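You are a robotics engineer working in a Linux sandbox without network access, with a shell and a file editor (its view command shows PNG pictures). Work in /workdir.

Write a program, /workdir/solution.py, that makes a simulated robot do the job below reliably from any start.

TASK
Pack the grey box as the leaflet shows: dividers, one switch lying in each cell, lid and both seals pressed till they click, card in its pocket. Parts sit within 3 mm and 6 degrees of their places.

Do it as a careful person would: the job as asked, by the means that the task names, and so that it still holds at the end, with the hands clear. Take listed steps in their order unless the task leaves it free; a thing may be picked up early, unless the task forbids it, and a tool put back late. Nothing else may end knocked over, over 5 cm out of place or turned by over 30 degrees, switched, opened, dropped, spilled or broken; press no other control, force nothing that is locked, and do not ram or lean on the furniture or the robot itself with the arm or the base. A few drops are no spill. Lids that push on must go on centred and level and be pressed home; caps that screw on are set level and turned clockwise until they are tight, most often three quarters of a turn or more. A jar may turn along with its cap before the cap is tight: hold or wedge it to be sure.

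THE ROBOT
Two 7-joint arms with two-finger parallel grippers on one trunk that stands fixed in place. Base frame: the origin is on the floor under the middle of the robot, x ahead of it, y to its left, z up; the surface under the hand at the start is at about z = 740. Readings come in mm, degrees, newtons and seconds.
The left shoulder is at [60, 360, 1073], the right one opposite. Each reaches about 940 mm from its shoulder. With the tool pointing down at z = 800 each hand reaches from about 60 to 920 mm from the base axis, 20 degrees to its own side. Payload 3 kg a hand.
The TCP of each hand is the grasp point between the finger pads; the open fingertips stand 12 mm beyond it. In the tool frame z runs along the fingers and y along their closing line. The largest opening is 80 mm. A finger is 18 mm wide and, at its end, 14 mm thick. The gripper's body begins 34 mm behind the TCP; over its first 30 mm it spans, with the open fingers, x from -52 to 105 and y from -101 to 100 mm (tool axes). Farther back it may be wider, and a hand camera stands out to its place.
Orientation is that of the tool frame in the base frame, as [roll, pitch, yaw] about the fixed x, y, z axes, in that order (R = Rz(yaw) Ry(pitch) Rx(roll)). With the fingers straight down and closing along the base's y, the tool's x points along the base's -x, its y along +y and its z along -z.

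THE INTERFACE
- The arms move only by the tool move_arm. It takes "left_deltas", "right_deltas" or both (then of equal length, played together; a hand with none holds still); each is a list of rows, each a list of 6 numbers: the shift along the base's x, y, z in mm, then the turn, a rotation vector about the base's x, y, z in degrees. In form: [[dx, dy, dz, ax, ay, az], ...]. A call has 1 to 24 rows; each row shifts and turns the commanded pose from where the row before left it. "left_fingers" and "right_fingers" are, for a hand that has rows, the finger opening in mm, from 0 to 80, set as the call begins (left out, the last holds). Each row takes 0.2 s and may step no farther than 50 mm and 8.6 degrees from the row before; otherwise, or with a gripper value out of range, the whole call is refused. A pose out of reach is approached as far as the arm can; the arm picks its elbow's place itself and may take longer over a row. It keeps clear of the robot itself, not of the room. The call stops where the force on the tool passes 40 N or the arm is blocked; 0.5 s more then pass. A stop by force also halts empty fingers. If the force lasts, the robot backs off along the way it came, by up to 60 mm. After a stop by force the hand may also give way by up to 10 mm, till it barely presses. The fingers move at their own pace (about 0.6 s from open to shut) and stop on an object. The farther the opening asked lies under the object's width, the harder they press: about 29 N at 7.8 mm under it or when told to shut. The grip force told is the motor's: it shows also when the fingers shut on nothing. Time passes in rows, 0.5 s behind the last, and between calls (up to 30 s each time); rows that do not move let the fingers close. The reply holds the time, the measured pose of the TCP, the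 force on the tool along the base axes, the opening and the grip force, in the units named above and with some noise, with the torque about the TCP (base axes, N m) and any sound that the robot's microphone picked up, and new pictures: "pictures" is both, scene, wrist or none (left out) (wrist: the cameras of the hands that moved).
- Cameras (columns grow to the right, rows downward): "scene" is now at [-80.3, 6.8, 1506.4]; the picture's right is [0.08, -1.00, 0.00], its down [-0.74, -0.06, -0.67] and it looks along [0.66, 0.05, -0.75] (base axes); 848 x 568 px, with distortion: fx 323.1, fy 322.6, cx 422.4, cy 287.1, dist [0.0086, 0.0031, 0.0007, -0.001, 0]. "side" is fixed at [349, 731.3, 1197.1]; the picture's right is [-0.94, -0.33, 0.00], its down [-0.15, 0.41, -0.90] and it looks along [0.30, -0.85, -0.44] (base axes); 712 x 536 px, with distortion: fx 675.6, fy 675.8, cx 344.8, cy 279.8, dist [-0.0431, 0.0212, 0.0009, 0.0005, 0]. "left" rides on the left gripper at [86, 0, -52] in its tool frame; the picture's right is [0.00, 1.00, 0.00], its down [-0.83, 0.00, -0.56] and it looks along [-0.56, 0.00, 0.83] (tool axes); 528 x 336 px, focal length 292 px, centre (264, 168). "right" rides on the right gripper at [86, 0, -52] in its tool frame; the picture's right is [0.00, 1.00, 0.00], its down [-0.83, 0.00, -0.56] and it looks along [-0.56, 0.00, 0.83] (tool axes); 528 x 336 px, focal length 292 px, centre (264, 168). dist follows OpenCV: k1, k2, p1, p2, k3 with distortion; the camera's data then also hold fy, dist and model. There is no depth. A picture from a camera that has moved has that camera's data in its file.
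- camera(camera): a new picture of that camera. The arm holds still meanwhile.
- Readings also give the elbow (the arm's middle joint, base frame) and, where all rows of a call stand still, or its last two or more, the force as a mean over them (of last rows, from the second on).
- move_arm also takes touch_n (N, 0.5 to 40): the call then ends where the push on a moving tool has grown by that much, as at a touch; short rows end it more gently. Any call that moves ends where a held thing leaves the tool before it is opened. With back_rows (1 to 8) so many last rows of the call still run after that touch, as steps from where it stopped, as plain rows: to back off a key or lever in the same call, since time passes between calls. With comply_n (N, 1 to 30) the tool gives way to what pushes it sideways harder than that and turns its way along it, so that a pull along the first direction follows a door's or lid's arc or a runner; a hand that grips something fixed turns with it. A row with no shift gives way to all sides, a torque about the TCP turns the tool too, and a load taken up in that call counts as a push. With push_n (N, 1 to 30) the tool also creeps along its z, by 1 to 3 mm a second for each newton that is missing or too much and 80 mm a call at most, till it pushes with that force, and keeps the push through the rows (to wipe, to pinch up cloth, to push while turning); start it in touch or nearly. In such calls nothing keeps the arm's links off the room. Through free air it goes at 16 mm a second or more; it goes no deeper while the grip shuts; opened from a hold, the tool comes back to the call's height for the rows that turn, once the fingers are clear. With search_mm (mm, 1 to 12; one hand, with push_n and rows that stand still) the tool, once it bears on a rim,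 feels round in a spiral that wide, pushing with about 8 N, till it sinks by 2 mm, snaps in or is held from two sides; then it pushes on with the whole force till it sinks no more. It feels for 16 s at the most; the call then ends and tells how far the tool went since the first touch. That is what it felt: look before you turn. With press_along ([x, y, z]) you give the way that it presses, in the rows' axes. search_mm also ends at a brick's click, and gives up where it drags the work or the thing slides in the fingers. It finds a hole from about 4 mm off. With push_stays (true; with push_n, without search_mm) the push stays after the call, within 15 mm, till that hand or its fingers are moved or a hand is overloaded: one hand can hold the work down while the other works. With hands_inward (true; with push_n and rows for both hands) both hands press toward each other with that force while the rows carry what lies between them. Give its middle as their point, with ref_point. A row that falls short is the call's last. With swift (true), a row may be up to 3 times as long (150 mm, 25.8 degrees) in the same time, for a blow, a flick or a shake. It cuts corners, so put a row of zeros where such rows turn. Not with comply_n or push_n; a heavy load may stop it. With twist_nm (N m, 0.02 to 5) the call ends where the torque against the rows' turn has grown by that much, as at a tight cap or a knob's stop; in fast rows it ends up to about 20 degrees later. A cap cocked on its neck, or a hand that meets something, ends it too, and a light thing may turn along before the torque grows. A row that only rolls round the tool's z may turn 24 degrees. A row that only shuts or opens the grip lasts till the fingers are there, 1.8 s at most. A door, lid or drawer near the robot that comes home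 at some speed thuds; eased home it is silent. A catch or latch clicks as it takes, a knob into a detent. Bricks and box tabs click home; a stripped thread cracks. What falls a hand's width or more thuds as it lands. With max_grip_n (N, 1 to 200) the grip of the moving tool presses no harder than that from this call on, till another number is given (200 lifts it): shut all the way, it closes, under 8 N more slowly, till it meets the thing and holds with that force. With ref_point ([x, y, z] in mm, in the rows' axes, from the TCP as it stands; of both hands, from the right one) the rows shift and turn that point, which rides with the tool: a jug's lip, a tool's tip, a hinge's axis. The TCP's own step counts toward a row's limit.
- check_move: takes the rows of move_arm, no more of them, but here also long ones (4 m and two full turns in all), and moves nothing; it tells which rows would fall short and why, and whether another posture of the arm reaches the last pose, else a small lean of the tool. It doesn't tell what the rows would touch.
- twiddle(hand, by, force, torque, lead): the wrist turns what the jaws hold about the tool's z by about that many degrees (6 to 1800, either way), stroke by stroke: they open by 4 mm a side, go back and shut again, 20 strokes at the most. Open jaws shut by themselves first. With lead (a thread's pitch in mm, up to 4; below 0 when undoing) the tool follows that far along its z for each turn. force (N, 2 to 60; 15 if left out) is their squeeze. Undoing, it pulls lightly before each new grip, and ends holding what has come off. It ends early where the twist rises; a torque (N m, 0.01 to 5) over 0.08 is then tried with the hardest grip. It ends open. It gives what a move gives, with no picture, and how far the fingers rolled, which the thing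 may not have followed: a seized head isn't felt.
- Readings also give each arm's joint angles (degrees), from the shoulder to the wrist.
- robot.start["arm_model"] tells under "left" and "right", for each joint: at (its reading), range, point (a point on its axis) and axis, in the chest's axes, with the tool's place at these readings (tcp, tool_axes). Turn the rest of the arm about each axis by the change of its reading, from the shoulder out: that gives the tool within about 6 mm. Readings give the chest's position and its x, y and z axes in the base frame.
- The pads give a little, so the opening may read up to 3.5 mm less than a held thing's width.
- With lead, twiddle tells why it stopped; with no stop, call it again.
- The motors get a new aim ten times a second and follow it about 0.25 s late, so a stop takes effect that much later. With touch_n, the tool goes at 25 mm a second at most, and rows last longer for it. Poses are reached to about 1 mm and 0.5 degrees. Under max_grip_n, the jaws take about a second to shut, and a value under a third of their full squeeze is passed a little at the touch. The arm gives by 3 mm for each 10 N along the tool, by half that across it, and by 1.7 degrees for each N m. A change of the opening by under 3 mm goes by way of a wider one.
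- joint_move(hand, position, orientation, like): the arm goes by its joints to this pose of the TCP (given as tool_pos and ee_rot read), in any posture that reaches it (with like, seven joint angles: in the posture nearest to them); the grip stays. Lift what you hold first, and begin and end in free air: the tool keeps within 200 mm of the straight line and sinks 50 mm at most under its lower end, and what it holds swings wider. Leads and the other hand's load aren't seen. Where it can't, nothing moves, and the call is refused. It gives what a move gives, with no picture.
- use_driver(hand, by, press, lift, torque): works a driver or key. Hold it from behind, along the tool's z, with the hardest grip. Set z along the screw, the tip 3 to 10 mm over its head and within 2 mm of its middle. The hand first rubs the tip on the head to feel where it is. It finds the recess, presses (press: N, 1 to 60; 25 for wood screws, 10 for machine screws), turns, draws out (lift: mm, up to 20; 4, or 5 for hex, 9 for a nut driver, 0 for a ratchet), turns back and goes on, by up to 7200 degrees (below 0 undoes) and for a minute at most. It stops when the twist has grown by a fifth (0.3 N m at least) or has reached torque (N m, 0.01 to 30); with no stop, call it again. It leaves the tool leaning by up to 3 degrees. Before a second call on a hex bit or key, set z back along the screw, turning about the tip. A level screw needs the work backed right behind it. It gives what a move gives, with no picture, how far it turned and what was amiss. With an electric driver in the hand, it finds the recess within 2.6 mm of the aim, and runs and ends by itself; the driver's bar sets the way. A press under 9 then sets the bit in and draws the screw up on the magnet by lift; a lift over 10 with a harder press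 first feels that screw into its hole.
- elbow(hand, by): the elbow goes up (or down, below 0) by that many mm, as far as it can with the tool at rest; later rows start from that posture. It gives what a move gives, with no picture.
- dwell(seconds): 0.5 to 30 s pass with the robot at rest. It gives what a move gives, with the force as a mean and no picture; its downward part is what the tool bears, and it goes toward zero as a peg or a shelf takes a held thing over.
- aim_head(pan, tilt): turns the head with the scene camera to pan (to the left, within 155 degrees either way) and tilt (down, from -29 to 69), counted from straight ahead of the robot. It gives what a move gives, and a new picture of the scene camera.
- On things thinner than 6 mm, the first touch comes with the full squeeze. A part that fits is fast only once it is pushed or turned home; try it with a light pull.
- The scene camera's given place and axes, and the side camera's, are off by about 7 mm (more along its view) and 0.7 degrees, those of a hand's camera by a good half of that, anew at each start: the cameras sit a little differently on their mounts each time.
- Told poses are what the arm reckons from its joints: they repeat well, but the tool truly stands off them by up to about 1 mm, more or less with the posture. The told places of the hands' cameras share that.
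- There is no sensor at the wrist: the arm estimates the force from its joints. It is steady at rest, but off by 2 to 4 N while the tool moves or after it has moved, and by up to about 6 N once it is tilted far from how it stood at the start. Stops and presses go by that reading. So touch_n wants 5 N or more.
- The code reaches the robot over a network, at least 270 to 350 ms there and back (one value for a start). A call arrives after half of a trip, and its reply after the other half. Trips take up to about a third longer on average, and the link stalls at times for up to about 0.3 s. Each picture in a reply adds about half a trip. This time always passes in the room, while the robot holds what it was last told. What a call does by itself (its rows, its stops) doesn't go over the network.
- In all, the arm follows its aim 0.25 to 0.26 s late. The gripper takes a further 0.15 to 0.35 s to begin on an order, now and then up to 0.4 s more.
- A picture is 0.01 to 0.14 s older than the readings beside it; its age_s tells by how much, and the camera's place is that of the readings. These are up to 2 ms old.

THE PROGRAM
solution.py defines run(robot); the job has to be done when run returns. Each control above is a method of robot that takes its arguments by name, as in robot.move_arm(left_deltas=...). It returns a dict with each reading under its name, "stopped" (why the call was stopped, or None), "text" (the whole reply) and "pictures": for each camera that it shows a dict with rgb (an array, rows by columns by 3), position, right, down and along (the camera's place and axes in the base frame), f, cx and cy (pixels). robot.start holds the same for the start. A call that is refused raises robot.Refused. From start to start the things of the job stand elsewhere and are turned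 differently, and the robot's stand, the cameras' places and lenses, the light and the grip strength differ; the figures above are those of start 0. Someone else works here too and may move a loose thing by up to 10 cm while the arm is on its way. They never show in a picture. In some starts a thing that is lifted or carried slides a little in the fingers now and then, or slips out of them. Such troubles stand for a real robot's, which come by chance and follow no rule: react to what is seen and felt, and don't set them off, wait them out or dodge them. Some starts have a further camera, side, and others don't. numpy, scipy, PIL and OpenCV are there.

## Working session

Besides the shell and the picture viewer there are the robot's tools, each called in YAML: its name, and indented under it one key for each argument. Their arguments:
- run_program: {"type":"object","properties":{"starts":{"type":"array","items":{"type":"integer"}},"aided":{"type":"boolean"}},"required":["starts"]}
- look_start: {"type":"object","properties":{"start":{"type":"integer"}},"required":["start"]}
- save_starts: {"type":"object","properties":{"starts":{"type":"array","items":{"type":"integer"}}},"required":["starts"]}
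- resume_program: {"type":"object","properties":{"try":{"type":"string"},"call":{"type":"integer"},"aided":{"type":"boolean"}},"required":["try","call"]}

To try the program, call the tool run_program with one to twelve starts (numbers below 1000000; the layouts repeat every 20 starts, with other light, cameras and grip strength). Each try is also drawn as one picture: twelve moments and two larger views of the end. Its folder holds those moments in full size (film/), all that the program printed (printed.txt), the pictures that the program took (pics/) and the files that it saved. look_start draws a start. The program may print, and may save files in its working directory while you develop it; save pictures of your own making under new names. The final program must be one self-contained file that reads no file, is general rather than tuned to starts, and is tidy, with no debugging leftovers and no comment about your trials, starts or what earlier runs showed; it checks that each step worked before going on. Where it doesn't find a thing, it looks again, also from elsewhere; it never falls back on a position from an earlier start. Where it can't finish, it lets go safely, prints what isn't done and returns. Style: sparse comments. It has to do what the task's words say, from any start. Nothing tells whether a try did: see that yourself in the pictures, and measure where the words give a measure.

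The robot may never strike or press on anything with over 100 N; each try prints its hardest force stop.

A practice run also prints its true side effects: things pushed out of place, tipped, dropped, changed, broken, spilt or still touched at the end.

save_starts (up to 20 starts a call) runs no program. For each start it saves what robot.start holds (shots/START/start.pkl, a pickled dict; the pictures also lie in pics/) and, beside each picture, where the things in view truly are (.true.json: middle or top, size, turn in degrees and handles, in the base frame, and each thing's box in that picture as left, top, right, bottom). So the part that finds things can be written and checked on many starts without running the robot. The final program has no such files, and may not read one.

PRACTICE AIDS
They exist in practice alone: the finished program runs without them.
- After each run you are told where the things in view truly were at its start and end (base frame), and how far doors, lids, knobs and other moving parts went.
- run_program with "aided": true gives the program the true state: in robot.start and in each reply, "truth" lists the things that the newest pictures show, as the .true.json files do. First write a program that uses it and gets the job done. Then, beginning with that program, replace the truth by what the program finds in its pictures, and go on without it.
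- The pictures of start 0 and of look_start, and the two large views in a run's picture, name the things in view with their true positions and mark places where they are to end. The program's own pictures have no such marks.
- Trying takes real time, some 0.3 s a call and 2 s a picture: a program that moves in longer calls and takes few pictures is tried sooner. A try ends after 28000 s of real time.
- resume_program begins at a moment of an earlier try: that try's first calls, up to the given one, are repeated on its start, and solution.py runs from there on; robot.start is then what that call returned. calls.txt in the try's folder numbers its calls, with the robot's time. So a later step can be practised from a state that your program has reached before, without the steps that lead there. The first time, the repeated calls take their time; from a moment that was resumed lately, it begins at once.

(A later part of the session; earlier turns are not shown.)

```bash
cd /workdir && cat src/a_geometry.py src/b_models.py
```

```text
"""Packs the switch box: dividers, six switches, lid, two seals and the kanban card.

Lengths are in mm, angles in degrees. A pose is a 4 x 4 matrix in the base frame.
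"""
import itertools
from collections import Counter, namedtuple
from contextlib import suppress
from functools import cache, cached_property

import cv2
import numpy as np
from scipy.ndimage import gaussian_filter1d
from scipy.optimize import least_squares, linear_sum_assignment
from scipy.spatial import ConvexHull
from scipy.spatial.transform import Rotation


# ---------------------------------------------------------------- poses

def shift(x=0.0, y=0.0, z=0.0):
    pose = np.eye(4)
    pose[:3, 3] = x, y, z
    return pose


def turn(x=0.0, y=0.0, z=0.0):
    pose = np.eye(4)
    pose[:3, :3] = cv2.Rodrigues(np.radians([x, y, z]))[0]
    return pose


def raised(pose, by):
    return shift(z=by) @ pose


def nudge(six):
    return shift(*six[:3]) @ turn(*six[3:])


def six_of(pose):
    return np.r_[pose[:3, 3], Rotation.from_matrix(pose[:3, :3]).as_rotvec(degrees=True)]


def inv(pose):
    return np.linalg.inv(pose)


def apply(pose, points):
    return np.asarray(points, float) @ pose[:3, :3].T + pose[:3, 3]


def yaw_of(pose):
    return np.degrees(np.arctan2(pose[1, 0], pose[0, 0]))


def tilt_of(pose):
    return np.degrees(np.arccos(np.clip(pose[2, 2], -1, 1)))


def levelled(pose, pivot):
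    """The pose turned upright about one of its own points."""
    return shift(*apply(pose, pivot)) @ turn(z=yaw_of(pose)) @ shift(*-np.array(pivot))


def wrap(angle, period=360):
    return (angle + period / 2) % period - period / 2


def norm(vectors):
    return np.linalg.norm(vectors, axis=-1)


def unit(vector):
    return vector / max(norm(vector), 1e-9)


def step_between(a, b):
    """The shift and the turn, both in base axes, that take pose a to pose b."""
    return np.r_[b[:3, 3] - a[:3, 3], Rotation.from_matrix(b[:3, :3] @ a[:3, :3].T).as_rotvec(degrees=True)]


def stepped(pose, step):
    moved = turn(*step[3:]) @ pose
    moved[:3, 3] = pose[:3, 3] + step[:3]
    return moved


# ---------------------------------------------------------------- shapes

class Solid:
    """A convex body of one colour, with sample points along its edges."""

    def __init__(self, corners, paint, spacing=2.5):
        self.corners, self.paint = np.array(corners, float), paint
        hull = ConvexHull(self.corners)
        self.area = hull.area
        self.planes = np.unique(hull.equations.round(5) + 0.0, axis=0)
        samples = []
        for face, others in enumerate(hull.neighbors):
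            for k, other in enumerate(others):
                first, second = hull.equations[[face, other], :3]
                if other < face or first @ second > 0.9999:
                    continue
                a, b = self.corners[np.delete(hull.simplices[face], k)]
                count = max(1, int(norm(b - a) / spacing))
                samples += [[a + (b - a) * (i + 0.5) / count, (b - a) / norm(b - a), first, second]
                            for i in range(count)]
        self.samples = np.array(samples)


def block(xs, ys, zs, paint, spacing=2.5):
    return Solid(list(itertools.product(xs, ys, zs)), paint, spacing)


def ring(centre, radius, axis, count=20):
    angles = (np.arange(count) + 0.5) * 2 * np.pi / count
    circle = np.c_[np.cos(angles), np.sin(angles)] * radius
    return np.insert(circle, axis, 0, axis=1) + centre


class Shape:
    """A union of solids. Lines are further closed outlines drawn on it, each with the normal of its face."""

    def __init__(self, solids, lines=()):
        self.solids = solids
        self.corners = np.vstack([s.corners for s in solids])
        self.middle = (self.corners.min(0) + self.corners.max(0)) / 2
        self.radius = norm(self.corners - self.middle).max()
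        self.planes = np.vstack([s.planes for s in solids])
        self.starts = np.cumsum([0] + [len(s.planes) for s in solids[:-1]])
        samples = np.vstack([s.samples for s in solids])
        paints = np.concatenate([[s.paint] * len(s.samples) for s in solids])
        point, _, first, second = samples.transpose(1, 0, 2)
        seam = np.zeros(len(point), bool)
        for a, b in ((first, second), (second, first)):
            onward = b - a * np.sum(a * b, 1, keepdims=True)
            seam |= self.clearance(point + 0.3 * onward / norm(onward)[:, None] - 0.02 * a) < 0
        samples, paints = list(samples[~seam]), list(paints[~seam])
        for outline, normal in lines:
            for a, b in zip(outline, np.roll(outline, 1, 0)):
                samples.append([(a + b) / 2, (b - a) / norm(b - a), normal, normal])
                paints.append('line')
        self.point, self.tangent, self.first, self.second = np.array(samples, float).transpose(1, 0, 2)
        self.paint = np.array(paints)
        self.crease = (np.sum(self.first * self.second, 1) < 0.8) & (self.paint != 'black') | (self.paint == 'line')

    def clearance(self, points):
        """About how far each point is outside the shape; below zero inside."""
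        heights = points @ self.planes[:, :3].T + self.planes[:, 3]
        return np.maximum.reduceat(heights, self.starts, axis=1).min(1)

    def hides(self, points, eye, margin=-0.05):
        """How much of the way from each point to the eye lies behind the shape, grown by margin; zero if none."""
        near = points @ self.planes[:, :3].T + self.planes[:, 3] - margin
        slope = eye @ self.planes[:, :3].T + self.planes[:, 3] - margin - near
        slope[np.abs(slope) < 1e-9] = 1e-9
        cross = -near / slope
        enter = np.maximum.reduceat(np.where(slope < 0, cross, 0), self.starts, axis=1).clip(0)
        leave = np.minimum.reduceat(np.where(slope > 0, cross, 1), self.starts, axis=1).clip(None, 1)
        return np.max(leave * (enter < leave), axis=1)

    def filling(self, dice, count):
        """Random points inside the shape, and the paint of each."""
        shares = np.array([solid.area for solid in self.solids])
        solids = np.repeat(self.solids, np.int32(count * shares / shares.sum() + 1))
        points = [dice.dirichlet([1.3 / len(s.corners)] * len(s.corners)) @ s.corners for s in solids]
        return np.array(points), [s.paint for s in solids]

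    def edges_from(self, eye):
        """Indices of the edge samples that show from the eye."""
        sight = eye - self.point
        first, second = np.sum(sight * self.first, 1) > 0, np.sum(sight * self.second, 1) > 0
        index = np.flatnonzero((first != second) | (first & second & self.crease))
        return index[self.hides(self.point[index], eye) <= 0]


# ---------------------------------------------------------------- the parts, each about the middle of its foot

def box_shape():
    solids = [block((-95, 95), (-55, 55), (0, 4), 'grey'),
              block((-36.5, 36.5), (-64.3, -58), (1, 26.5), 'grey'),
              block((-36.5, 36.5), (-70, -68.5), (1, 18), 'grey')]
    for s in (1, -1):
        lug = [(s * x, y, z) for x, z in ((98, 12), (98, 33), (118, 33), (118, 26)) for y in (-13, 13)]
        solids += [block((-98, 98), (s * 55, s * 58), (0, 40), 'grey'),
                   block((s * 95, s * 98), (-55, 55), (0, 40), 'grey'),
                   block((s * 36.5, s * 40.5), (-70, -58), (1, 27.5), 'grey'),
                   Solid(lug, 'grey')]
    return Shape(solids, [(ring((x, 0, 33), 3.75, 2, 12), (0, 0, 1)) for x in (-110, 110)])


def divider_shape(half, slots, mouth):
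    """A plate with slots that open at the height mouth and end half way up."""
    neck = mouth + np.sign(16 - mouth) * 3
    solids = [block((-half, half), (-1.5, 1.5), (16, 32 - mouth), 'pale', 1.5)]
    for low, high in zip([-half] + slots, slots + [half]):
        a, b = low in slots, high in slots
        solids.append(Solid([(x, y, z) for gap, z in ((1.9, 16), (1.9, neck), (4.5, mouth))
                             for x in (low + a * gap, high - b * gap) for y in (-1.5, 1.5)], 'pale', 1.5))
    return Shape(solids)


def switch_shape():
    def turned(*rings):
        return Solid(np.vstack([ring((x, y, 11.1), radius, 1, 16) for x, y, radius in rings]), 'black', 1.5)

    return Shape([turned((-14, -9.8, 11.1), (-14, -2.4, 11.1), (14.5, -9.8, 10.5), (14.5, -2.4, 10.5)),
                  turned((-13.4, -9.8, 8.6), (-13.4, -12.3, 10.3), (-13.4, -17.7, 4.7)),
                  turned((-13.4, -17.7, 4.7), (-13.4, -21.2, 4.7)),
                  block((-20.1, -7.5), (-2.4, 21.1), (4.6, 17.6), 'white', 1.5),
                  block((-7.5, -4.6), (-2.4, 12.6), (4.6, 17.6), 'white', 1.5),
                  block((-4.6, 3.4), (-2.4, 15.2), (4.6, 17.6), 'white', 1.5)])


def lid_shape(foot=0.0, below=()):
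    solids = [block((-100.9, 100.9), (-60.95, 60.95), (foot, foot + 9.1), 'yellow'),
              block((-29.5, 29.5), (-4.75, 4.75), (foot + 9.1, foot + 25), 'yellow')]
    solids += [block((s * 100.9, s * 118), (-13.1, 13.1), (foot, foot + 4.55), 'yellow') for s in (1, -1)]
    return Shape([*solids, *below], [(ring((x, 0, foot + 4.55), 3.8, 2, 12), (0, 0, 1)) for x in (-110, 110)])


def seal_shape():
    def turned(*rings):
        return Solid(np.vstack([ring((0, 0, z), radius, 2) for z, radius in rings]), 'red', 1.5)

    return Shape([turned((13, 6.85), (25, 6.85)), turned((0, 1.2), (3, 2.3), (13, 2.3))])


def finger_shape(opening):
    solids = []
    for s in (1, -1):
        pad = s * opening / 2
        solids += [block((-8.8, 8.8), (pad, pad + s * 14.6), (-8, TIP), 'black'),
                   Solid([(x * half, pad + s * y, z) for half, thick, z in ((8.8, 14.6, -8), (10.5, 28, -30), (10.5, 28, -45))
                          for x in (1, -1) for y in (0, thick)], 'white', 4)]
    return Shape(solids)


@cache
def hand_shape(opening):
    """The fingers, the gripper's body, the camera on its stalk and the wrist."""
    body = [(i * x, j * y, z) for x, y, z in ((21, 93, -34), (23, 102, -42), (26, 104, -100)) for i in (1, -1) for j in (1, -1)]
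    wrist = np.vstack([ring((0, 0, z), radius, 2, 12) for z, radius in ((-45, 54), (-260, 66))])
    return Shape(finger_shape(opening).solids + [Solid(body, 'white', 8), Solid(wrist, 'white', 13),
                                                 block((72, 113), (-18, 18), (-90, -48), 'black', 8),
                                                 block((20, 72), (-18, 18), (-115, -60), 'black', 8)])


def finger_marks(opening):
    """The white strips beside the pads, which the hand's camera always sees."""
    return Shape([block((8.49, 8.5), (s * (opening / 2 + 9.57), s * (opening / 2 + 14.57)), (-5.8, 9.83), 'white', 0.5)
                  for s in (1, -1)])


TABLE = 740.0
TIP = 10.5
DOWN = turn(y=180)
MOUNT = shift(86.3, 0, -52.1) @ turn(y=-34.2) @ turn(z=90)
BOX, SWITCH, LID, SEAL = box_shape(), switch_shape(), lid_shape(), seal_shape()
CLOSED_BOX = lid_shape(33.6, BOX.solids)
SHORT, LONG = divider_shape(54.5, [0], 32), divider_shape(94.5, [-32.17, 32.17], 0)
CARD = Shape([block((-36, 36), (-1, 1), (0, 50), 'pink', 1)])
RACK = Shape([block((-70, 70), (-9, 112), (0, 3), 'grey')])
RACK_ROWS = ((CARD, 0), (SHORT, 35), (SHORT, 69), (LONG, 103))
FULL_RACK = Shape(RACK.solids + [Solid(shape.corners + (0, y, 3), shape.solids[0].paint) for shape, y in RACK_ROWS])
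```

```bash
cd /workdir && cat src/c_vision.py
```

```text
# ---------------------------------------------------------------- seeing

def ramp(values, zero, one):
    return np.clip((values - zero) / (one - zero), 0, 1)


def paints_of(rgb):
    """How much each pixel looks like each paint, from 0 to 1."""
    rgb = cv2.GaussianBlur(rgb, (0, 0), 0.7)
    logs = np.log(rgb + 8)
    green, blue = logs[..., 1] - logs[..., 0], logs[..., 2] - logs[..., 0]
    light = rgb.mean(2)
    table = ramp(blue, 0.3, 0.45) * ramp(blue - green, -0.08, 0)
    bright = (table > 0.9) & (light > 0.5 * np.median(light))
    light /= np.median(light[bright] if bright.mean() > 0.05 else light)
    plain = ramp(abs(blue), 0.42, 0.27) * ramp(abs(green), 0.3, 0.2)
    return {'blue': table * ramp(light, 0.35, 0.5),
            'black': ramp(light, 0.6, 0.4),
            'white': plain * ramp(light, 0.6, 1.1),
            'pale': plain * ramp(light, 0.6, 1.1),
            'grey': plain * ramp(light, 0.2, 0.35) * ramp(light, 1.7, 1.3),
            'yellow': ramp(blue - green, -0.25, -0.45) * ramp(abs(green + 0.25), 0.35, 0.25),
            'red': ramp(green, -0.35, -0.55) * ramp(blue, -0.3, -0.5) * ramp(blue - green, -0.5, -0.3),
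            'pink': ramp(green, -0.12, -0.27) * ramp(blue - green, -0.06, 0.03) * ramp(blue, -0.75, -0.55)}


def sample(image, pixels, outside=0.0, how=cv2.INTER_LINEAR):
    return cv2.remap(image, pixels.astype(np.float32), None, how, borderValue=outside)


class View:
    """A picture of a hand's camera."""

    def __init__(self, arm, picture):
        self.arm, self.opening = arm, arm.opening
        self.focal, self.centre = picture['f'], np.array([picture['cx'], picture['cy']]) - 0.5
        axes = Rotation.from_matrix(np.c_[picture['right'], picture['down'], picture['along']]).as_matrix()
        self.tool = arm.pose.copy()
        self.tool[:3, :3] = axes @ MOUNT[:3, :3].T
        rgb = picture['rgb'].astype(np.float32)
        self.size = np.array(rgb.shape[1::-1])
        self.colours = cv2.GaussianBlur(cv2.cvtColor(rgb, cv2.COLOR_RGB2YCrCb), (0, 0), 0.6)
        self.paints = paints_of(rgb)
        self.fingers = (finger_shape(self.opening), self.tool)

    @property
    def camera(self):
        return self.tool @ self.arm.mount

    @property
    def eye(self):
        return self.camera[:3, 3]

    @property
    def field(self):
        """The middle and the radius of the patch of table that the picture shows well."""
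        return self.onto(apply(self.camera, (0, 0, 100)), TABLE), 1.1 * (self.eye[2] - TABLE)

    def lens(self, points):
        return points[..., :2] / np.maximum(points[..., 2:], 1) * self.focal + self.centre

    def project(self, points):
        return self.lens(apply(inv(self.camera), points))

    def onto(self, points, height):
        """Where the lines of sight through the points meet a level plane."""
        rays = points - self.eye
        return self.eye + rays * (height - self.eye[2]) / np.minimum(rays[..., 2:], -1)

    def blobs(self, paint, height):
        """Where the largest patches of a paint would be, were they at this height."""
        _, _, stats, middles = cv2.connectedComponentsWithStats(np.uint8(self.paints[paint] > 0.5))
        rays = [np.r_[middles[k] - self.centre, self.focal] for k in np.argsort(-stats[:, 4])[1:4] if stats[k, 4] > 60]
        return [self.onto(apply(self.camera, ray), height) for ray in rays]

    def shows(self, points, border=4):
        pixels = self.project(points)
        return ((pixels > border) & (pixels < self.size - border)).all(-1)

    def covered(self, bodies, grow=7):
        mask = np.zeros(self.size[::-1], np.uint8)
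        for shape, pose in bodies:
            for solid in shape.solids:
                fill(mask, self.project(apply(pose, solid.corners)), 1)
        return cv2.dilate(mask, np.ones((grow, grow))) > 0


def fill(image, points, value):
    cv2.fillConvexPoly(image, cv2.convexHull(np.int32(np.clip(points, -4000, 4000) * 8)), value, shift=3)


def matches(view, shape, poses, radius, blinds):
    """Slides the painted outline of a shape over the picture. Gives (score, pose) for the best places."""
    middle = apply(poses[0], shape.middle)
    cell = max(shape.radius / 22, radius / 150)
    outlines = []
    for pose in poses:
        solids = sorted(shape.solids, key=lambda s: -norm(apply(pose, s.corners.mean(0)) - view.eye))
        outlines.append([(s.paint, (view.onto(apply(pose, s.corners), middle[2]) - middle)[:, :2] / cell) for s in solids])
    half = min(int(max(abs(points).max() for outline in outlines for _, points in outline)), 60) + 5
    span = int(radius / cell) + 1
    ticks = np.arange(-half - span, half + span + 1) * cell
    pixels = view.project(middle + np.dstack([*np.meshgrid(ticks, ticks), np.zeros((len(ticks),) * 2)]))
    hidden = view.covered([view.fingers, *blinds], 3)
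    names = sorted({s.paint for s in shape.solids})
    seen = [sample(np.where(hidden, 0.3, view.paints[name]), pixels, 0.3) for name in names]
    scores = []
    for outline in outlines:
        labels = np.zeros((2 * half + 1,) * 2, np.uint8)
        for paint, points in outline:
            fill(labels, points + half, names.index(paint) + 1)
        around = cv2.dilate(labels, np.ones((7, 7))) > 0
        score = 0
        for label, image in enumerate(seen, 1):
            inside, outside = labels == label, around & (labels != label)
            weights = np.float32(inside / max(inside.sum(), 1) - outside / max(outside.sum(), 1))
            score = score + cv2.matchTemplate(image, weights, cv2.TM_CCORR) / len(names)
        scores.append(score)
    best, which = np.max(scores, 0), np.argmax(scores, 0)
    found = []
    while len(found) < 14 and best.max() > 0.25:
        row, column = np.unravel_index(best.argmax(), best.shape)
        found.append((best.max(), shift((column - span) * cell, (row - span) * cell) @ poses[which[row, column]]))
        cv2.circle(best, (int(column), int(row)), int(shape.radius / cell), 0, -1)
    return found


def search(view, shape, rest, near, radius, blinds=()):
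    """Places within radius of near where the picture looks like the shape, resting on the table as given."""
    def turned(place, step):
        spin = [0] if shape is SEAL and abs(rest[2, 2]) > 0.99 else np.arange(0, 360, step)
        centred = shift(*-apply(rest, shape.middle)[:2]) @ rest
        return [shift(place[0], place[1], view.arm.table) @ turn(z=yaw) @ centred for yaw in spin]

    found = []
    for _, rough in matches(view, shape, turned(near, 15), radius, blinds):
        found += matches(view, shape, turned(apply(rough, shape.middle), 5), shape.radius / 3, blinds)[:1]
    return sorted(found, key=lambda entry: -entry[0])


class Outline:
    """The samples on a shape's edges that show in a view."""

    def __init__(self, view, shape, pose, blinds):
        index = shape.edges_from(apply(inv(pose), view.eye))
        index = index[view.shows(apply(pose, shape.point[index]))]
        for blind, place in blinds:
            local = inv(place)
            index = index[blind.hides(apply(local @ pose, shape.point[index]), apply(local, view.eye), 0.8) <= 0]
        self.view, self.points = view, shape.point[index]
        self.pixels = view.project(apply(pose, self.points))
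        along = view.project(apply(pose, self.points + 0.1 * shape.tangent[index])) - self.pixels
        self.along = along / np.maximum(norm(along), 1e-9)[:, None]
        self.across = self.along[:, ::-1] * (1, -1)

    def drift(self, in_camera):
        """How far the edges would move, in pixels, were the shape at this pose in the camera's frame."""
        return np.sum((self.view.lens(apply(in_camera, self.points)) - self.pixels) * self.across, 1)

    def colours(self, steps):
        lines = self.pixels[:, None] + self.across[:, None] * steps[:, None]
        return sum(sample(self.view.colours, np.clip(lines + self.along[:, None] * k, 2, self.view.size - 3),
                          how=cv2.INTER_CUBIC) for k in (-1, 0, 1)) / 3


class Fit:
    """Moves a shape until its edges lie on those in the views.

    spread is how far the pose may be off, as shifts and turns in the axes of frame.
    support is the share of the shape's visible edges that the pictures bear out.
    """

    def __init__(self, views, shape, pose, spread, blinds=(), frame=None, on_fingers=False):
        self.shape = shape
        self.sights = [(view, blinds if on_fingers else [view.fingers, *blinds]) for view in views]
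        frame = shift(*apply(pose, shape.middle)) if frame is None else frame
        self.moved = lambda x: frame @ nudge(x) @ inv(frame) @ pose
        self.spread, self.x = np.array(spread, float), np.zeros(6)
        self.pose, self.support = pose, 0.0
        dice = np.random.default_rng(0)
        for scale in (1, 0.25, 0, 0, 0):
            if not self.trace():
                return
            self.x += self.leap(dice, scale) if scale else self.polish()
            self.pose = self.moved(self.x)
        if self.trace():
            self.snap()
            self.support = float(np.mean(self.weight * ramp(abs(self.offset), 1.6, 0.8)))

    @property
    def evidence(self):
        return self.count * (self.support - 0.35)

    def trace(self):
        outlines = [Outline(view, self.shape, self.pose, blinds) for view, blinds in self.sights]
        self.outlines = [outline for outline in outlines if len(outline.points)]
        self.count = sum(len(outline.points) for outline in outlines)
        if self.count < 12:
            return False
        poses = [self.moved(self.x + step) for step in np.eye(6) * 0.01]
        self.rates = np.hstack([[o.drift(inv(o.view.camera) @ pose) for pose in poses] for o in self.outlines]).T / 0.01
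        return True

    def profiles(self, reach):
        """The contrast across each edge in half-pixel steps, and the same with only its peaks left."""
        steps = np.arange(-2 * reach - 1, 2 * reach + 2) / 2
        colours = np.vstack([outline.colours(steps) for outline in self.outlines])
        contrast = norm(colours[:, 2:] - colours[:, :-2])
        peaks = (contrast >= np.roll(contrast, 1, 1)) & (contrast > np.roll(contrast, -1, 1))
        peaks[:, [0, -1]] = False
        return steps[1:-1], contrast, contrast * peaks

    def leap(self, dice, scale):
        """The best of many random steps, narrowed down in rounds."""
        reach = int(np.clip(1.5 * scale * np.max(abs(self.rates) @ self.spread), 4, 60))
        peaks = ramp(self.profiles(reach)[2], 3, 14)
        ranges = 3 * np.linalg.svd(self.rates * self.spread, compute_uv=False) / np.sqrt(self.count)
        best = np.zeros((12, 6))
        for width in scale * np.array([1, 0.4, 0.15]):
            tries = np.vstack([best, np.repeat(best, 120, 0) + dice.uniform(-1.5, 1.5, (1440, 6)) * self.spread * width])
            blur = max(1.2, 1.3 * np.max((np.cumprod(ranges * width) / 1000) ** (1 / np.arange(1, 7))))
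            strength = np.minimum(gaussian_filter1d(peaks, blur, axis=1) * blur * 2.5, 1)
            columns = np.clip(np.int32(2 * (tries @ self.rates.T + reach) + 0.5), 0, 4 * reach)
            score = strength[np.arange(self.count), columns].mean(1)
            best = tries[np.argsort(0.004 * norm((self.x + tries) / self.spread) ** 2 - score)[:12]]
        return best[0]

    def snap(self):
        steps, contrast, peaks = self.profiles(3)
        best = np.clip(np.argmax(np.minimum(peaks, 14) * np.exp(-steps ** 2 / 4), 1), 1, len(steps) - 2)
        before, at, after = (contrast[np.arange(self.count), best + k] for k in (-1, 0, 1))
        self.offset = steps[best] + np.clip((before - after) / np.minimum(before - 2 * at + after, -1e-6), -1, 1) / 4
        self.weight = ramp(peaks[np.arange(self.count), best], 2.5, 7)

    def polish(self):
        self.snap()
        step = np.zeros(6)
        for _ in range(4):
            trust = self.weight / (1 + ((self.offset - self.rates @ step) / 0.5) ** 2) * min(2, 150 / self.count)
            weighted = self.rates.T * trust
            step = np.linalg.solve(weighted @ self.rates + np.diag(self.spread ** -2),
                                   weighted @ self.offset - self.x / self.spread ** 2)
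        return step

    def misses(self, mount, pose):
        """How far the matched edges would be off, in pixels, with this camera mount and this pose."""
        drift = np.concatenate([o.drift(inv(o.view.tool @ mount) @ pose) for o in self.outlines])
        return self.weight * (drift - self.offset)


def calibrate(arm, views, fits):
    """Finds how the camera sits on the hand from views of the box and the fingers. Gives the box's pose."""
    start = shift(*fits[0].pose[:2, 3], TABLE) @ turn(z=yaw_of(fits[0].pose))

    def misses(x, marks):
        spread = (3, 3, 6, 0.5, 0.5, 0.5, 50, 50, 1 if marks else 0.1, 0.01, 0.01, 50)
        mount = MOUNT @ nudge(x[:6])
        return np.concatenate([fit.misses(mount, start @ nudge(x[6:])) for fit in fits] + [x / spread]
                              + [m.misses(mount, view.tool) for m, view in zip(marks, views) if m.support > 0.6])

    x = least_squares(misses, np.zeros(12), loss='soft_l1', args=([],)).x
    arm.mount = MOUNT @ nudge(x[:6])
    marks = [Fit([v], finger_marks(v.opening), v.tool, (0.7, 0.7, 3, 0.1, 0.1, 0.1), on_fingers=True) for v in views]
    note('marks', [(round(m.support, 2), m.x[:3]) for m in marks])  # dev
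    for loss in ('soft_l1', 'cauchy'):
        x = least_squares(misses, x, loss=loss, args=(marks,)).x
    arm.mount, arm.table = MOUNT @ nudge(x[:6]), TABLE + x[8]
    return start @ shift(*x[6:9]) @ turn(z=x[11])


def votes(view, paints, voxels, bodies, clutter):
    """For each paint and voxel, how much the view speaks for (up to 1) or against (down to -2) a thing there."""
    rays = np.dstack([*np.meshgrid(*map(np.arange, view.size)), np.full(view.size[::-1], view.focal)]) - (*view.centre, 0)
    ground = view.onto(apply(view.camera, rays), TABLE)
    cover = np.zeros(view.size[::-1], np.float32)
    for shape, pose in [view.fingers, *bodies]:
        mask = view.covered([(shape, pose)])
        behind = shape.hides(apply(inv(pose), ground[mask]), apply(inv(pose), view.eye), 0.5)
        cover[mask] = np.maximum(cover[mask], behind * (view.eye[2] - TABLE))
    alike = view.covered([(shape, pose) for shape, pose in bodies if shape.solids[0].paint in paints]) | clutter(ground)
    pixels = view.project(voxels).reshape(len(voxels), -1, 2)
    shown = voxels[..., 2] > TABLE - 2 + sample(cover, pixels, 1000, cv2.INTER_NEAREST).reshape(voxels.shape[:3])
    total = sum(view.paints[paint] for paint in paints)
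    maps = [np.minimum(3 * (0.4 * view.paints[paint] + 0.6 * total) - 2, np.float32(~alike)) for paint in paints]
    return np.array([sample(image, pixels).reshape(shown.shape) * shown for image in maps]) - 0.1 * ~shown


def locate(views, shape, near, radius, bodies, clutter):
    """Looks for a shape that may lie any way up, also on or against other things. Gives a merit and a fit."""
    cell = max(1.8, shape.radius / 25)
    corner = np.array([near[0] - radius, near[1] - radius, TABLE - cell])
    size = np.int32(np.array([2 * radius, 2 * radius, 60 + shape.radius]) / cell)
    voxels = corner + cell * np.moveaxis(np.indices(size), 0, -1)
    dice = np.random.default_rng(0)
    points, paints = shape.filling(dice, 120)
    names, layer = np.unique(paints, return_inverse=True)
    field = np.mean([votes(view, names, voxels, bodies, clutter) for view in views], axis=0)
    field[:, [0, -1]] = field[:, :, [0, -1]] = field[..., [0, -1]] = -1
    odds = field.max(0).clip(0).ravel() ** 4
    if not odds.any():
        return 0, None

    def score(turns, middles):
        index = np.int32((middles[:, None] + (points - shape.middle) @ turns.swapaxes(1, 2) - corner) / cell + 0.5)
        return field[(layer, *np.moveaxis(index.clip(0, size - 1), -1, 0))].mean(1)

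    turns = Rotation.from_quat(dice.normal(size=(30000, 4))).as_matrix()
    middles = dice.choice(voxels.reshape(-1, 3), len(turns), p=odds / odds.sum())
    middles -= np.einsum('nij,nj->ni', turns, dice.choice(points, len(turns)) - shape.middle)
    for count, scale in zip(np.geomspace(300, 40, 24).astype(int), np.geomspace(0.3, 0.015, 24)):
        best = np.repeat(np.argsort(-score(turns, middles))[:count], 40)
        steps = dice.normal(size=(len(best), 6)) * scale * np.tile(np.linspace(0, 1, 40), count)[:, None]
        turns = Rotation.from_rotvec(steps[:, 3:]).as_matrix() @ turns[best]
        middles = middles[best] + steps[:, :3] * shape.radius / 2.5
        best = score(turns, middles).reshape(count, 40).argmax(1) + 40 * np.arange(count)
        turns, middles = turns[best], middles[best]
    found, tried, scores = [], [], score(turns, middles)
    for k in np.argsort(-scores):
        pose = shift(*middles[k])
        pose[:3, :3] = turns[k]
        if len(found) < 12 and scores[k] > 0 and all(norm(step_between(pose, other)) > 10 for other in tried):
            tried.append(pose)
            fit = Fit(views, shape, pose @ shift(*-shape.middle), (2, 2, 2, 6, 6, 6), bodies, pose)
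            fit = Fit(views, shape, fit.pose, (1, 1, 1, 3, 3, 3), bodies)
            found.append((fit.support + scores[k] / 2, fit))
    note('locate', [(round(float(m), 2), round(f.support, 2), f.count) for m, f in sorted(found, key=lambda e: -e[0])[:4]])  # dev
    return max(found, key=lambda entry: entry[0], default=(0, None))
```

```bash
cd /workdir && cat src/d_arm.py src/e_kinds.py
```

```text
# ---------------------------------------------------------------- an arm

class Trouble(Exception):
    """A step did not go as it should."""


def upright(x, y, z, heading=0.0):
    return shift(x, y, z) @ turn(z=heading) @ DOWN


def lean_of(pose):
    """The shortest turn that takes straight down to the tool's z."""
    return unit(np.cross((0, 0, -1), pose[:3, 2])) * (180 - tilt_of(pose))


class Arm:
    def __init__(self, robot, side):
        self.robot, self.side = robot, side
        self.sign = 1 if side == 'left' else -1
        self.shoulder = np.array([60, 360 * self.sign, 1073])
        self.mount, self.table = MOUNT, TABLE
        self.load, self.clicked = None, False
        self.read(robot.start)
        self.aim = self.pose

    def read(self, reply):
        self.pose = shift(*reply[f'{self.side}_tool_pos'])
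        self.pose[:3, :3] = Rotation.from_euler('xyz', reply[f'{self.side}_ee_rot'], degrees=True).as_matrix()
        self.opening = reply[f'{self.side}_opening']
        self.force = np.array(reply[f'{self.side}_wrist_force'])
        self.clicked |= any(sound in str(reply.get('heard')) for sound in ('snap', 'click'))

    def twist(self, pose):
        """The tool's heading, counted so that the wrist can turn there, and how far that is from mid-range."""
        out = pose[:3, 3] - self.shoulder
        middle = np.degrees(np.arctan2(out[1], out[0])) - 45 * self.sign
        off = wrap(yaw_of(turn(*-lean_of(pose)) @ pose @ DOWN) - middle)
        return middle + off, abs(off)

    def path(self, start, goal, pace=45.0, swing=8.0):
        a, b = (np.r_[pose[:3, 3], lean_of(pose), self.twist(pose)[0]] for pose in (start, goal))
        count = int(max(norm((b - a)[:3]) / pace, norm((b - a)[3:]) / swing) + 0.999999)
        return [shift(*p[:3]) @ turn(*p[3:6]) @ turn(z=p[6]) @ DOWN for p in np.linspace(a, b, count + 1)]

    def rows(self, goals, *speeds):
        paths = [self.path(a, b, *speeds) for a, b in zip((self.aim,) + goals, goals)]
        return [step_between(a, b).tolist() for path in paths for a, b in zip(path, path[1:])]

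    def go(self, *goals, pace=45.0, rest=0, fingers=None, look=False, **options):
        rows = self.rows(goals, pace) + [[0] * 6] * (rest + look) or [[0] * 6]
        if fingers is not None:
            options[f'{self.side}_fingers'] = float(fingers)
        for first in range(0, len(rows), 24):
            if look and first + 24 >= len(rows):
                options['pictures'] = 'wrist'
            reply = self.robot.move_arm(**{f'{self.side}_deltas': rows[first:first + 24]}, **options)
            self.read(reply)
            if reply['stopped']:
                break
        self.aim = goals[-1] if goals else self.aim
        lag = step_between(self.aim, self.pose)
        if reply['stopped'] or norm(lag[:3]) > 2.5:
            self.aim = stepped(self.aim, lag * (1, 1, 1, 0, 0, 0))
        if norm(lag[3:]) > 1.2:
            self.aim = stepped(self.aim, lag * (0, 0, 0, 1, 1, 1))
        if self.load:
            self.load.pose = self.pose @ inv(self.load.grasp)
            if self.opening < self.load.width / 4:
                self.load = None
                raise Trouble('a part slipped out of the fingers')
        if reply['stopped'] and not {'touch_n', 'push_n'} & set(options):
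            raise Trouble(reply['stopped'])
        return reply

    def look(self, *goals, **options):
        return View(self, self.go(*goals, look=True, **options)['pictures'][self.side])

    def way(self, goal, height):
        """Up, across and down, so that the tool travels at least this high over the table."""
        level = max(self.table + height, min(self.aim[2, 3], goal[2, 3]))
        return [raised(pose, max(0, level - pose[2, 3])) for pose in (self.aim, goal)] + [goal]

    def feel(self, *goals, force=7.0, pace=5.0):
        """A slow move that ends at a touch; tells whether it did. The next move makes up for the arm's lag."""
        touched = self.go(*goals, pace=pace, touch_n=force)['stopped'] is not None
        if touched: note('   feel', touched, step_between(goals[-1], self.pose), self.force)  # dev
        self.aim = stepped(self.aim, step_between(self.aim, self.pose) * (0.5, 0.5, 0.5, 0, 0, 0))
        return touched

    def grip(self, opening):
        self.go(fingers=min(opening, 80))
        return self.opening

    def release(self, room=10.0):
        self.load = None
        self.grip(self.opening + room)

    def press(self, force, seconds=1.0):
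        """Pushes down and takes off the sideways force that this raises. Gives the tool's height.

        Beyond the 30 N that can be asked for, the arm's give of 0.3 mm a newton makes up the rest.
        """
        if force <= 30:
            self.go(rest=int(5 * seconds), push_n=force, press_along=[0, 0, -1])
        deeper = np.clip(0.25 * (force - norm(self.force)), 0, 1) if force > 30 else 0
        if force > 12:
            self.go(shift(*0.13 * self.force[:2], -deeper) @ self.aim, rest=3)
        note('   press', force, self.pose[:3, 3], self.force, self.clicked)  # dev
        return self.pose[2, 3]

    def strain(self, pose):
        """A cost that grows toward the end of the arm's reach and of the wrist's turn."""
        axis = pose[:3, 2]
        flange = pose[:3, 3] - 207 * axis - self.shoulder
        along = flange @ axis
        stretch = np.hypot(along, norm(flange - along * axis) - 88)
        twist = self.twist(pose)[1]
        if not 240 < stretch < 716 or twist > 157:
            return np.inf
        return 7 * ramp(stretch, 630, 716) ** 2 + 3 * ramp(twist, 100, 157) ** 2 + stretch / 500

    def reaches(self, *goals):
        reply = self.robot.check_move(**{f'{self.side}_deltas': self.rows(goals, 300, 80)[:24]})
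        if f'{self.side} hand would fall short' in reply: note('   check', reply.get(f'{self.side} hand would fall short'))  # dev
        return f'{self.side} hand would fall short' not in reply


# ---------------------------------------------------------------- how the parts are held and where they go

# grasp is the tool's pose in the part's frame, width what lies between the pads and room how much wider they open.
# tip is how the part tips as the fingers shut on it.
Hold = namedtuple('Hold', 'grasp width cost room tip', defaults=[0.0, 10.0, np.eye(4)])
Slot = namedtuple('Slot', 'step kind places')


def pinches(point, frames, pitches, width, cost=0.0, back=6.0, room=10.0):
    """Holds that close along the y of each frame, pitched about it, with the TCP that far back from the point."""
    return [Hold(shift(*point) @ frame @ DOWN @ turn(y=pitch) @ shift(z=-back), width, cost, room)
            for frame in frames for pitch in pitches]


def rocked(angle):
    """A switch tipped over the edge of its cover, which lets the fingers clear the wall of its cell."""
    return shift(y=-2.4) @ turn(x=-angle) @ shift(y=2.4)


class Kind:
    """A part goes into the box in one of its grasps; the other holds serve to bring it into a better place first.

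    It is lowered by way of the stages, each a shift along its x and a height over its seat.
    presses are the forces to try, if it has to click.
    """

    def __init__(self, name, shape, grasps, others, stages, presses=()):
        self.name, self.shape, self.grasps, self.stages, self.presses = name, shape, grasps, stages, presses
        self.racked, self.stands = shape in (SHORT, LONG, CARD), shape not in (SEAL, CARD)
        self.holds = grasps + [hold for hold in others if
                               hand_shape(hold.width + 2).clearance(apply(inv(hold.grasp), shape.point)).min() > 0]
        ticks = [np.linspace(-half, half, int(half / 2) + 2) for half in shape.corners[:, :2].max(0)]
        self.footprint = np.array(list(itertools.product(*ticks, [0])))

    def fits(self, grasp):
        """Whether the part can go into the box as it is held."""
        steps = np.array([step_between(hold.grasp, grasp) for hold in self.grasps])
        return np.any((norm(steps[:, :3]) < 5) & (norm(steps[:, 3:]) < 5.5))

    def tidied(self, pose, box):
        """Of the poses that look alike, the one that suits the holds and places; upright if it nearly is."""
        if self.shape is SEAL:
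            pose = pose @ turn(z=np.degrees(np.arctan2(pose[2, 1], pose[2, 0])))
        if self.racked:
            pose = max((pose @ way for way in ALONG_Y), key=lambda turned: turned[:3, 0] @ box[:3, 0])
        return levelled(pose, self.shape.middle) if tilt_of(pose) < 4 else pose


AHEAD, ABOUT = [np.eye(4)], [turn(z=180)]
ALONG_Y, ALONG_X = AHEAD + ABOUT, [turn(z=90), turn(z=-90)]
ALONG_Z, ANY_SIDE = [turn(x=90), turn(x=-90)], [turn(z=yaw) for yaw in range(0, 360, 15)]
STRAIGHT, LEANING, ROUND = (0, 10, -10), (20, -20, 30, -30, 40, -40), range(0, 360, 15)


def divider_kind(name, shape, off, pitches):
    grasps = pinches((-off, 0, 24), AHEAD, pitches, 3) + pinches((off, 0, 24), ABOUT, pitches, 3)
    others = []
    for x in np.array([-1, -0.4, 0.4, 1]) * shape.corners[:, 0].max() * 0.8:
        others += pinches((x, 0, 16), ALONG_Y, ROUND, 3, cost=1, back=13)
        others += pinches((x, 0, 16), ALONG_Z, (0, 180), 32, cost=3, back=TIP, room=8)
    return Kind(name, shape, grasps, others, ((0, 48), (0, 39), (0, 33), (2, 32.5), (-2, 31.5), (0, 30), (0, -3)))


def switch_kind():
    grasps = pinches((14.5, -6.1, 19), AHEAD, STRAIGHT, 7.4) + pinches((14.5, -6.1, 19), ABOUT, STRAIGHT, 7.4, cost=3)
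    grasps += [hold._replace(room=room, cost=hold.cost + 2 + abs(angle) / 6, tip=rocked(angle)) for hold in grasps
               for angle, room in ((0, 4.5), (4, 4.5), (7, 4.5), (10, 5), (13, 6), (-6, 7), (-12, 8))]
    others = (pinches((14.5, -6.1, 11.1), ALONG_Y, ROUND, 7.4, cost=1, back=12)
              + pinches((-8.35, 8, 11.1), ALONG_X, ROUND, 23.5, cost=1, back=8)
              + pinches((-13.8, 11, 11.1), ALONG_Z, ROUND, 13, cost=2, back=8)
              + pinches((6, -6.1, 11.1), ALONG_Z, ROUND, 21.6, cost=3, back=8)
              + pinches((0, -6.1, 11.1), ALONG_X, ROUND, 49.4, cost=5, back=7))
    return Kind('switch', SWITCH, grasps, others, ((0, 46), (0, 40), (0, 15), (0, 0)))


SHORT_DIVIDER = divider_kind('short divider', SHORT, 16, STRAIGHT + LEANING[:2])
LONG_DIVIDER = divider_kind('long divider', LONG, 12, STRAIGHT)
DOOR_SWITCH = switch_kind()
BOX_LID = Kind('lid', LID, pinches((0, 0, 17), ALONG_Y, STRAIGHT + LEANING[:2], 9.8),
               pinches((0, 0, 19), ALONG_Y, LEANING[2:], 9.8),
               ((0, 28), (0, 18), (0, 10), (0, 4)), (16, 22, 26, 30, 33, 36))
PUSH_SEAL = Kind('seal', SEAL, pinches((0, 0, 21.5), ANY_SIDE, STRAIGHT + LEANING[:4], 13.2),
                 pinches((0, 0, 2.5), ALONG_Y, ROUND, 4.6, back=7)
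                 + pinches((0, 0, 20), ALONG_Y, ROUND, 13.2, cost=1, back=7),
                 ((0, 28), (0, 22), (0, 16), (0, 4)), (10, 14, 18))
KANBAN = Kind('card', CARD, pinches((0, 0, 46), ALONG_Y, STRAIGHT, 1.5),
              [hold for point in itertools.product((-27, 27), [0], (9, 41)) for hold in pinches(point, ALONG_Y, ROUND, 1.5, 1)]
              + pinches((0, 0, 11), ALONG_X, (90, -90), 72, cost=4, back=TIP, room=8),
              ((0, 46), (0, 36), (0, 27), (0, 18), (0, 0)))


def slots(step, kind, points, turns):
    return [Slot(step, kind, [shift(*point) @ way for way in turns]) for point in points]


LEAFLET = (slots('the short dividers', SHORT_DIVIDER, [(x, 0, 4) for x in (-32.17, 32.17)], ALONG_X)
           + slots('the long divider', LONG_DIVIDER, [(0, 0, 4)], AHEAD)
           + slots('the back row of switches', DOOR_SWITCH, [(x, 28.25, 4) for x in (-64.33, 0, 64.33)], AHEAD)
           + slots('the front row of switches', DOOR_SWITCH, [(x, -28.25, 4) for x in (-64.33, 0, 64.33)], AHEAD)
           + slots('the lid', BOX_LID, [(0, 0, 33.6)], ALONG_Y)
           + slots('the seals', PUSH_SEAL, [(x, 0, 25.2) for x in (-110, 110)], ANY_SIDE[::2])
           + slots('the card', KANBAN, [(0, -66.4, 4)], AHEAD))


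class Part:
    """grasp is the tool's pose in the part's frame while it is held; place is its pose in the box's once packed."""

    def __init__(self, kind, pose):
        self.kind, self.shape, self.pose = kind, kind.shape, pose
        self.grasp = self.width = self.slot = self.place = None
        self.tried, self.corrections = [], 0

    @property
    def middle(self):
        return apply(self.pose, self.shape.middle)
```

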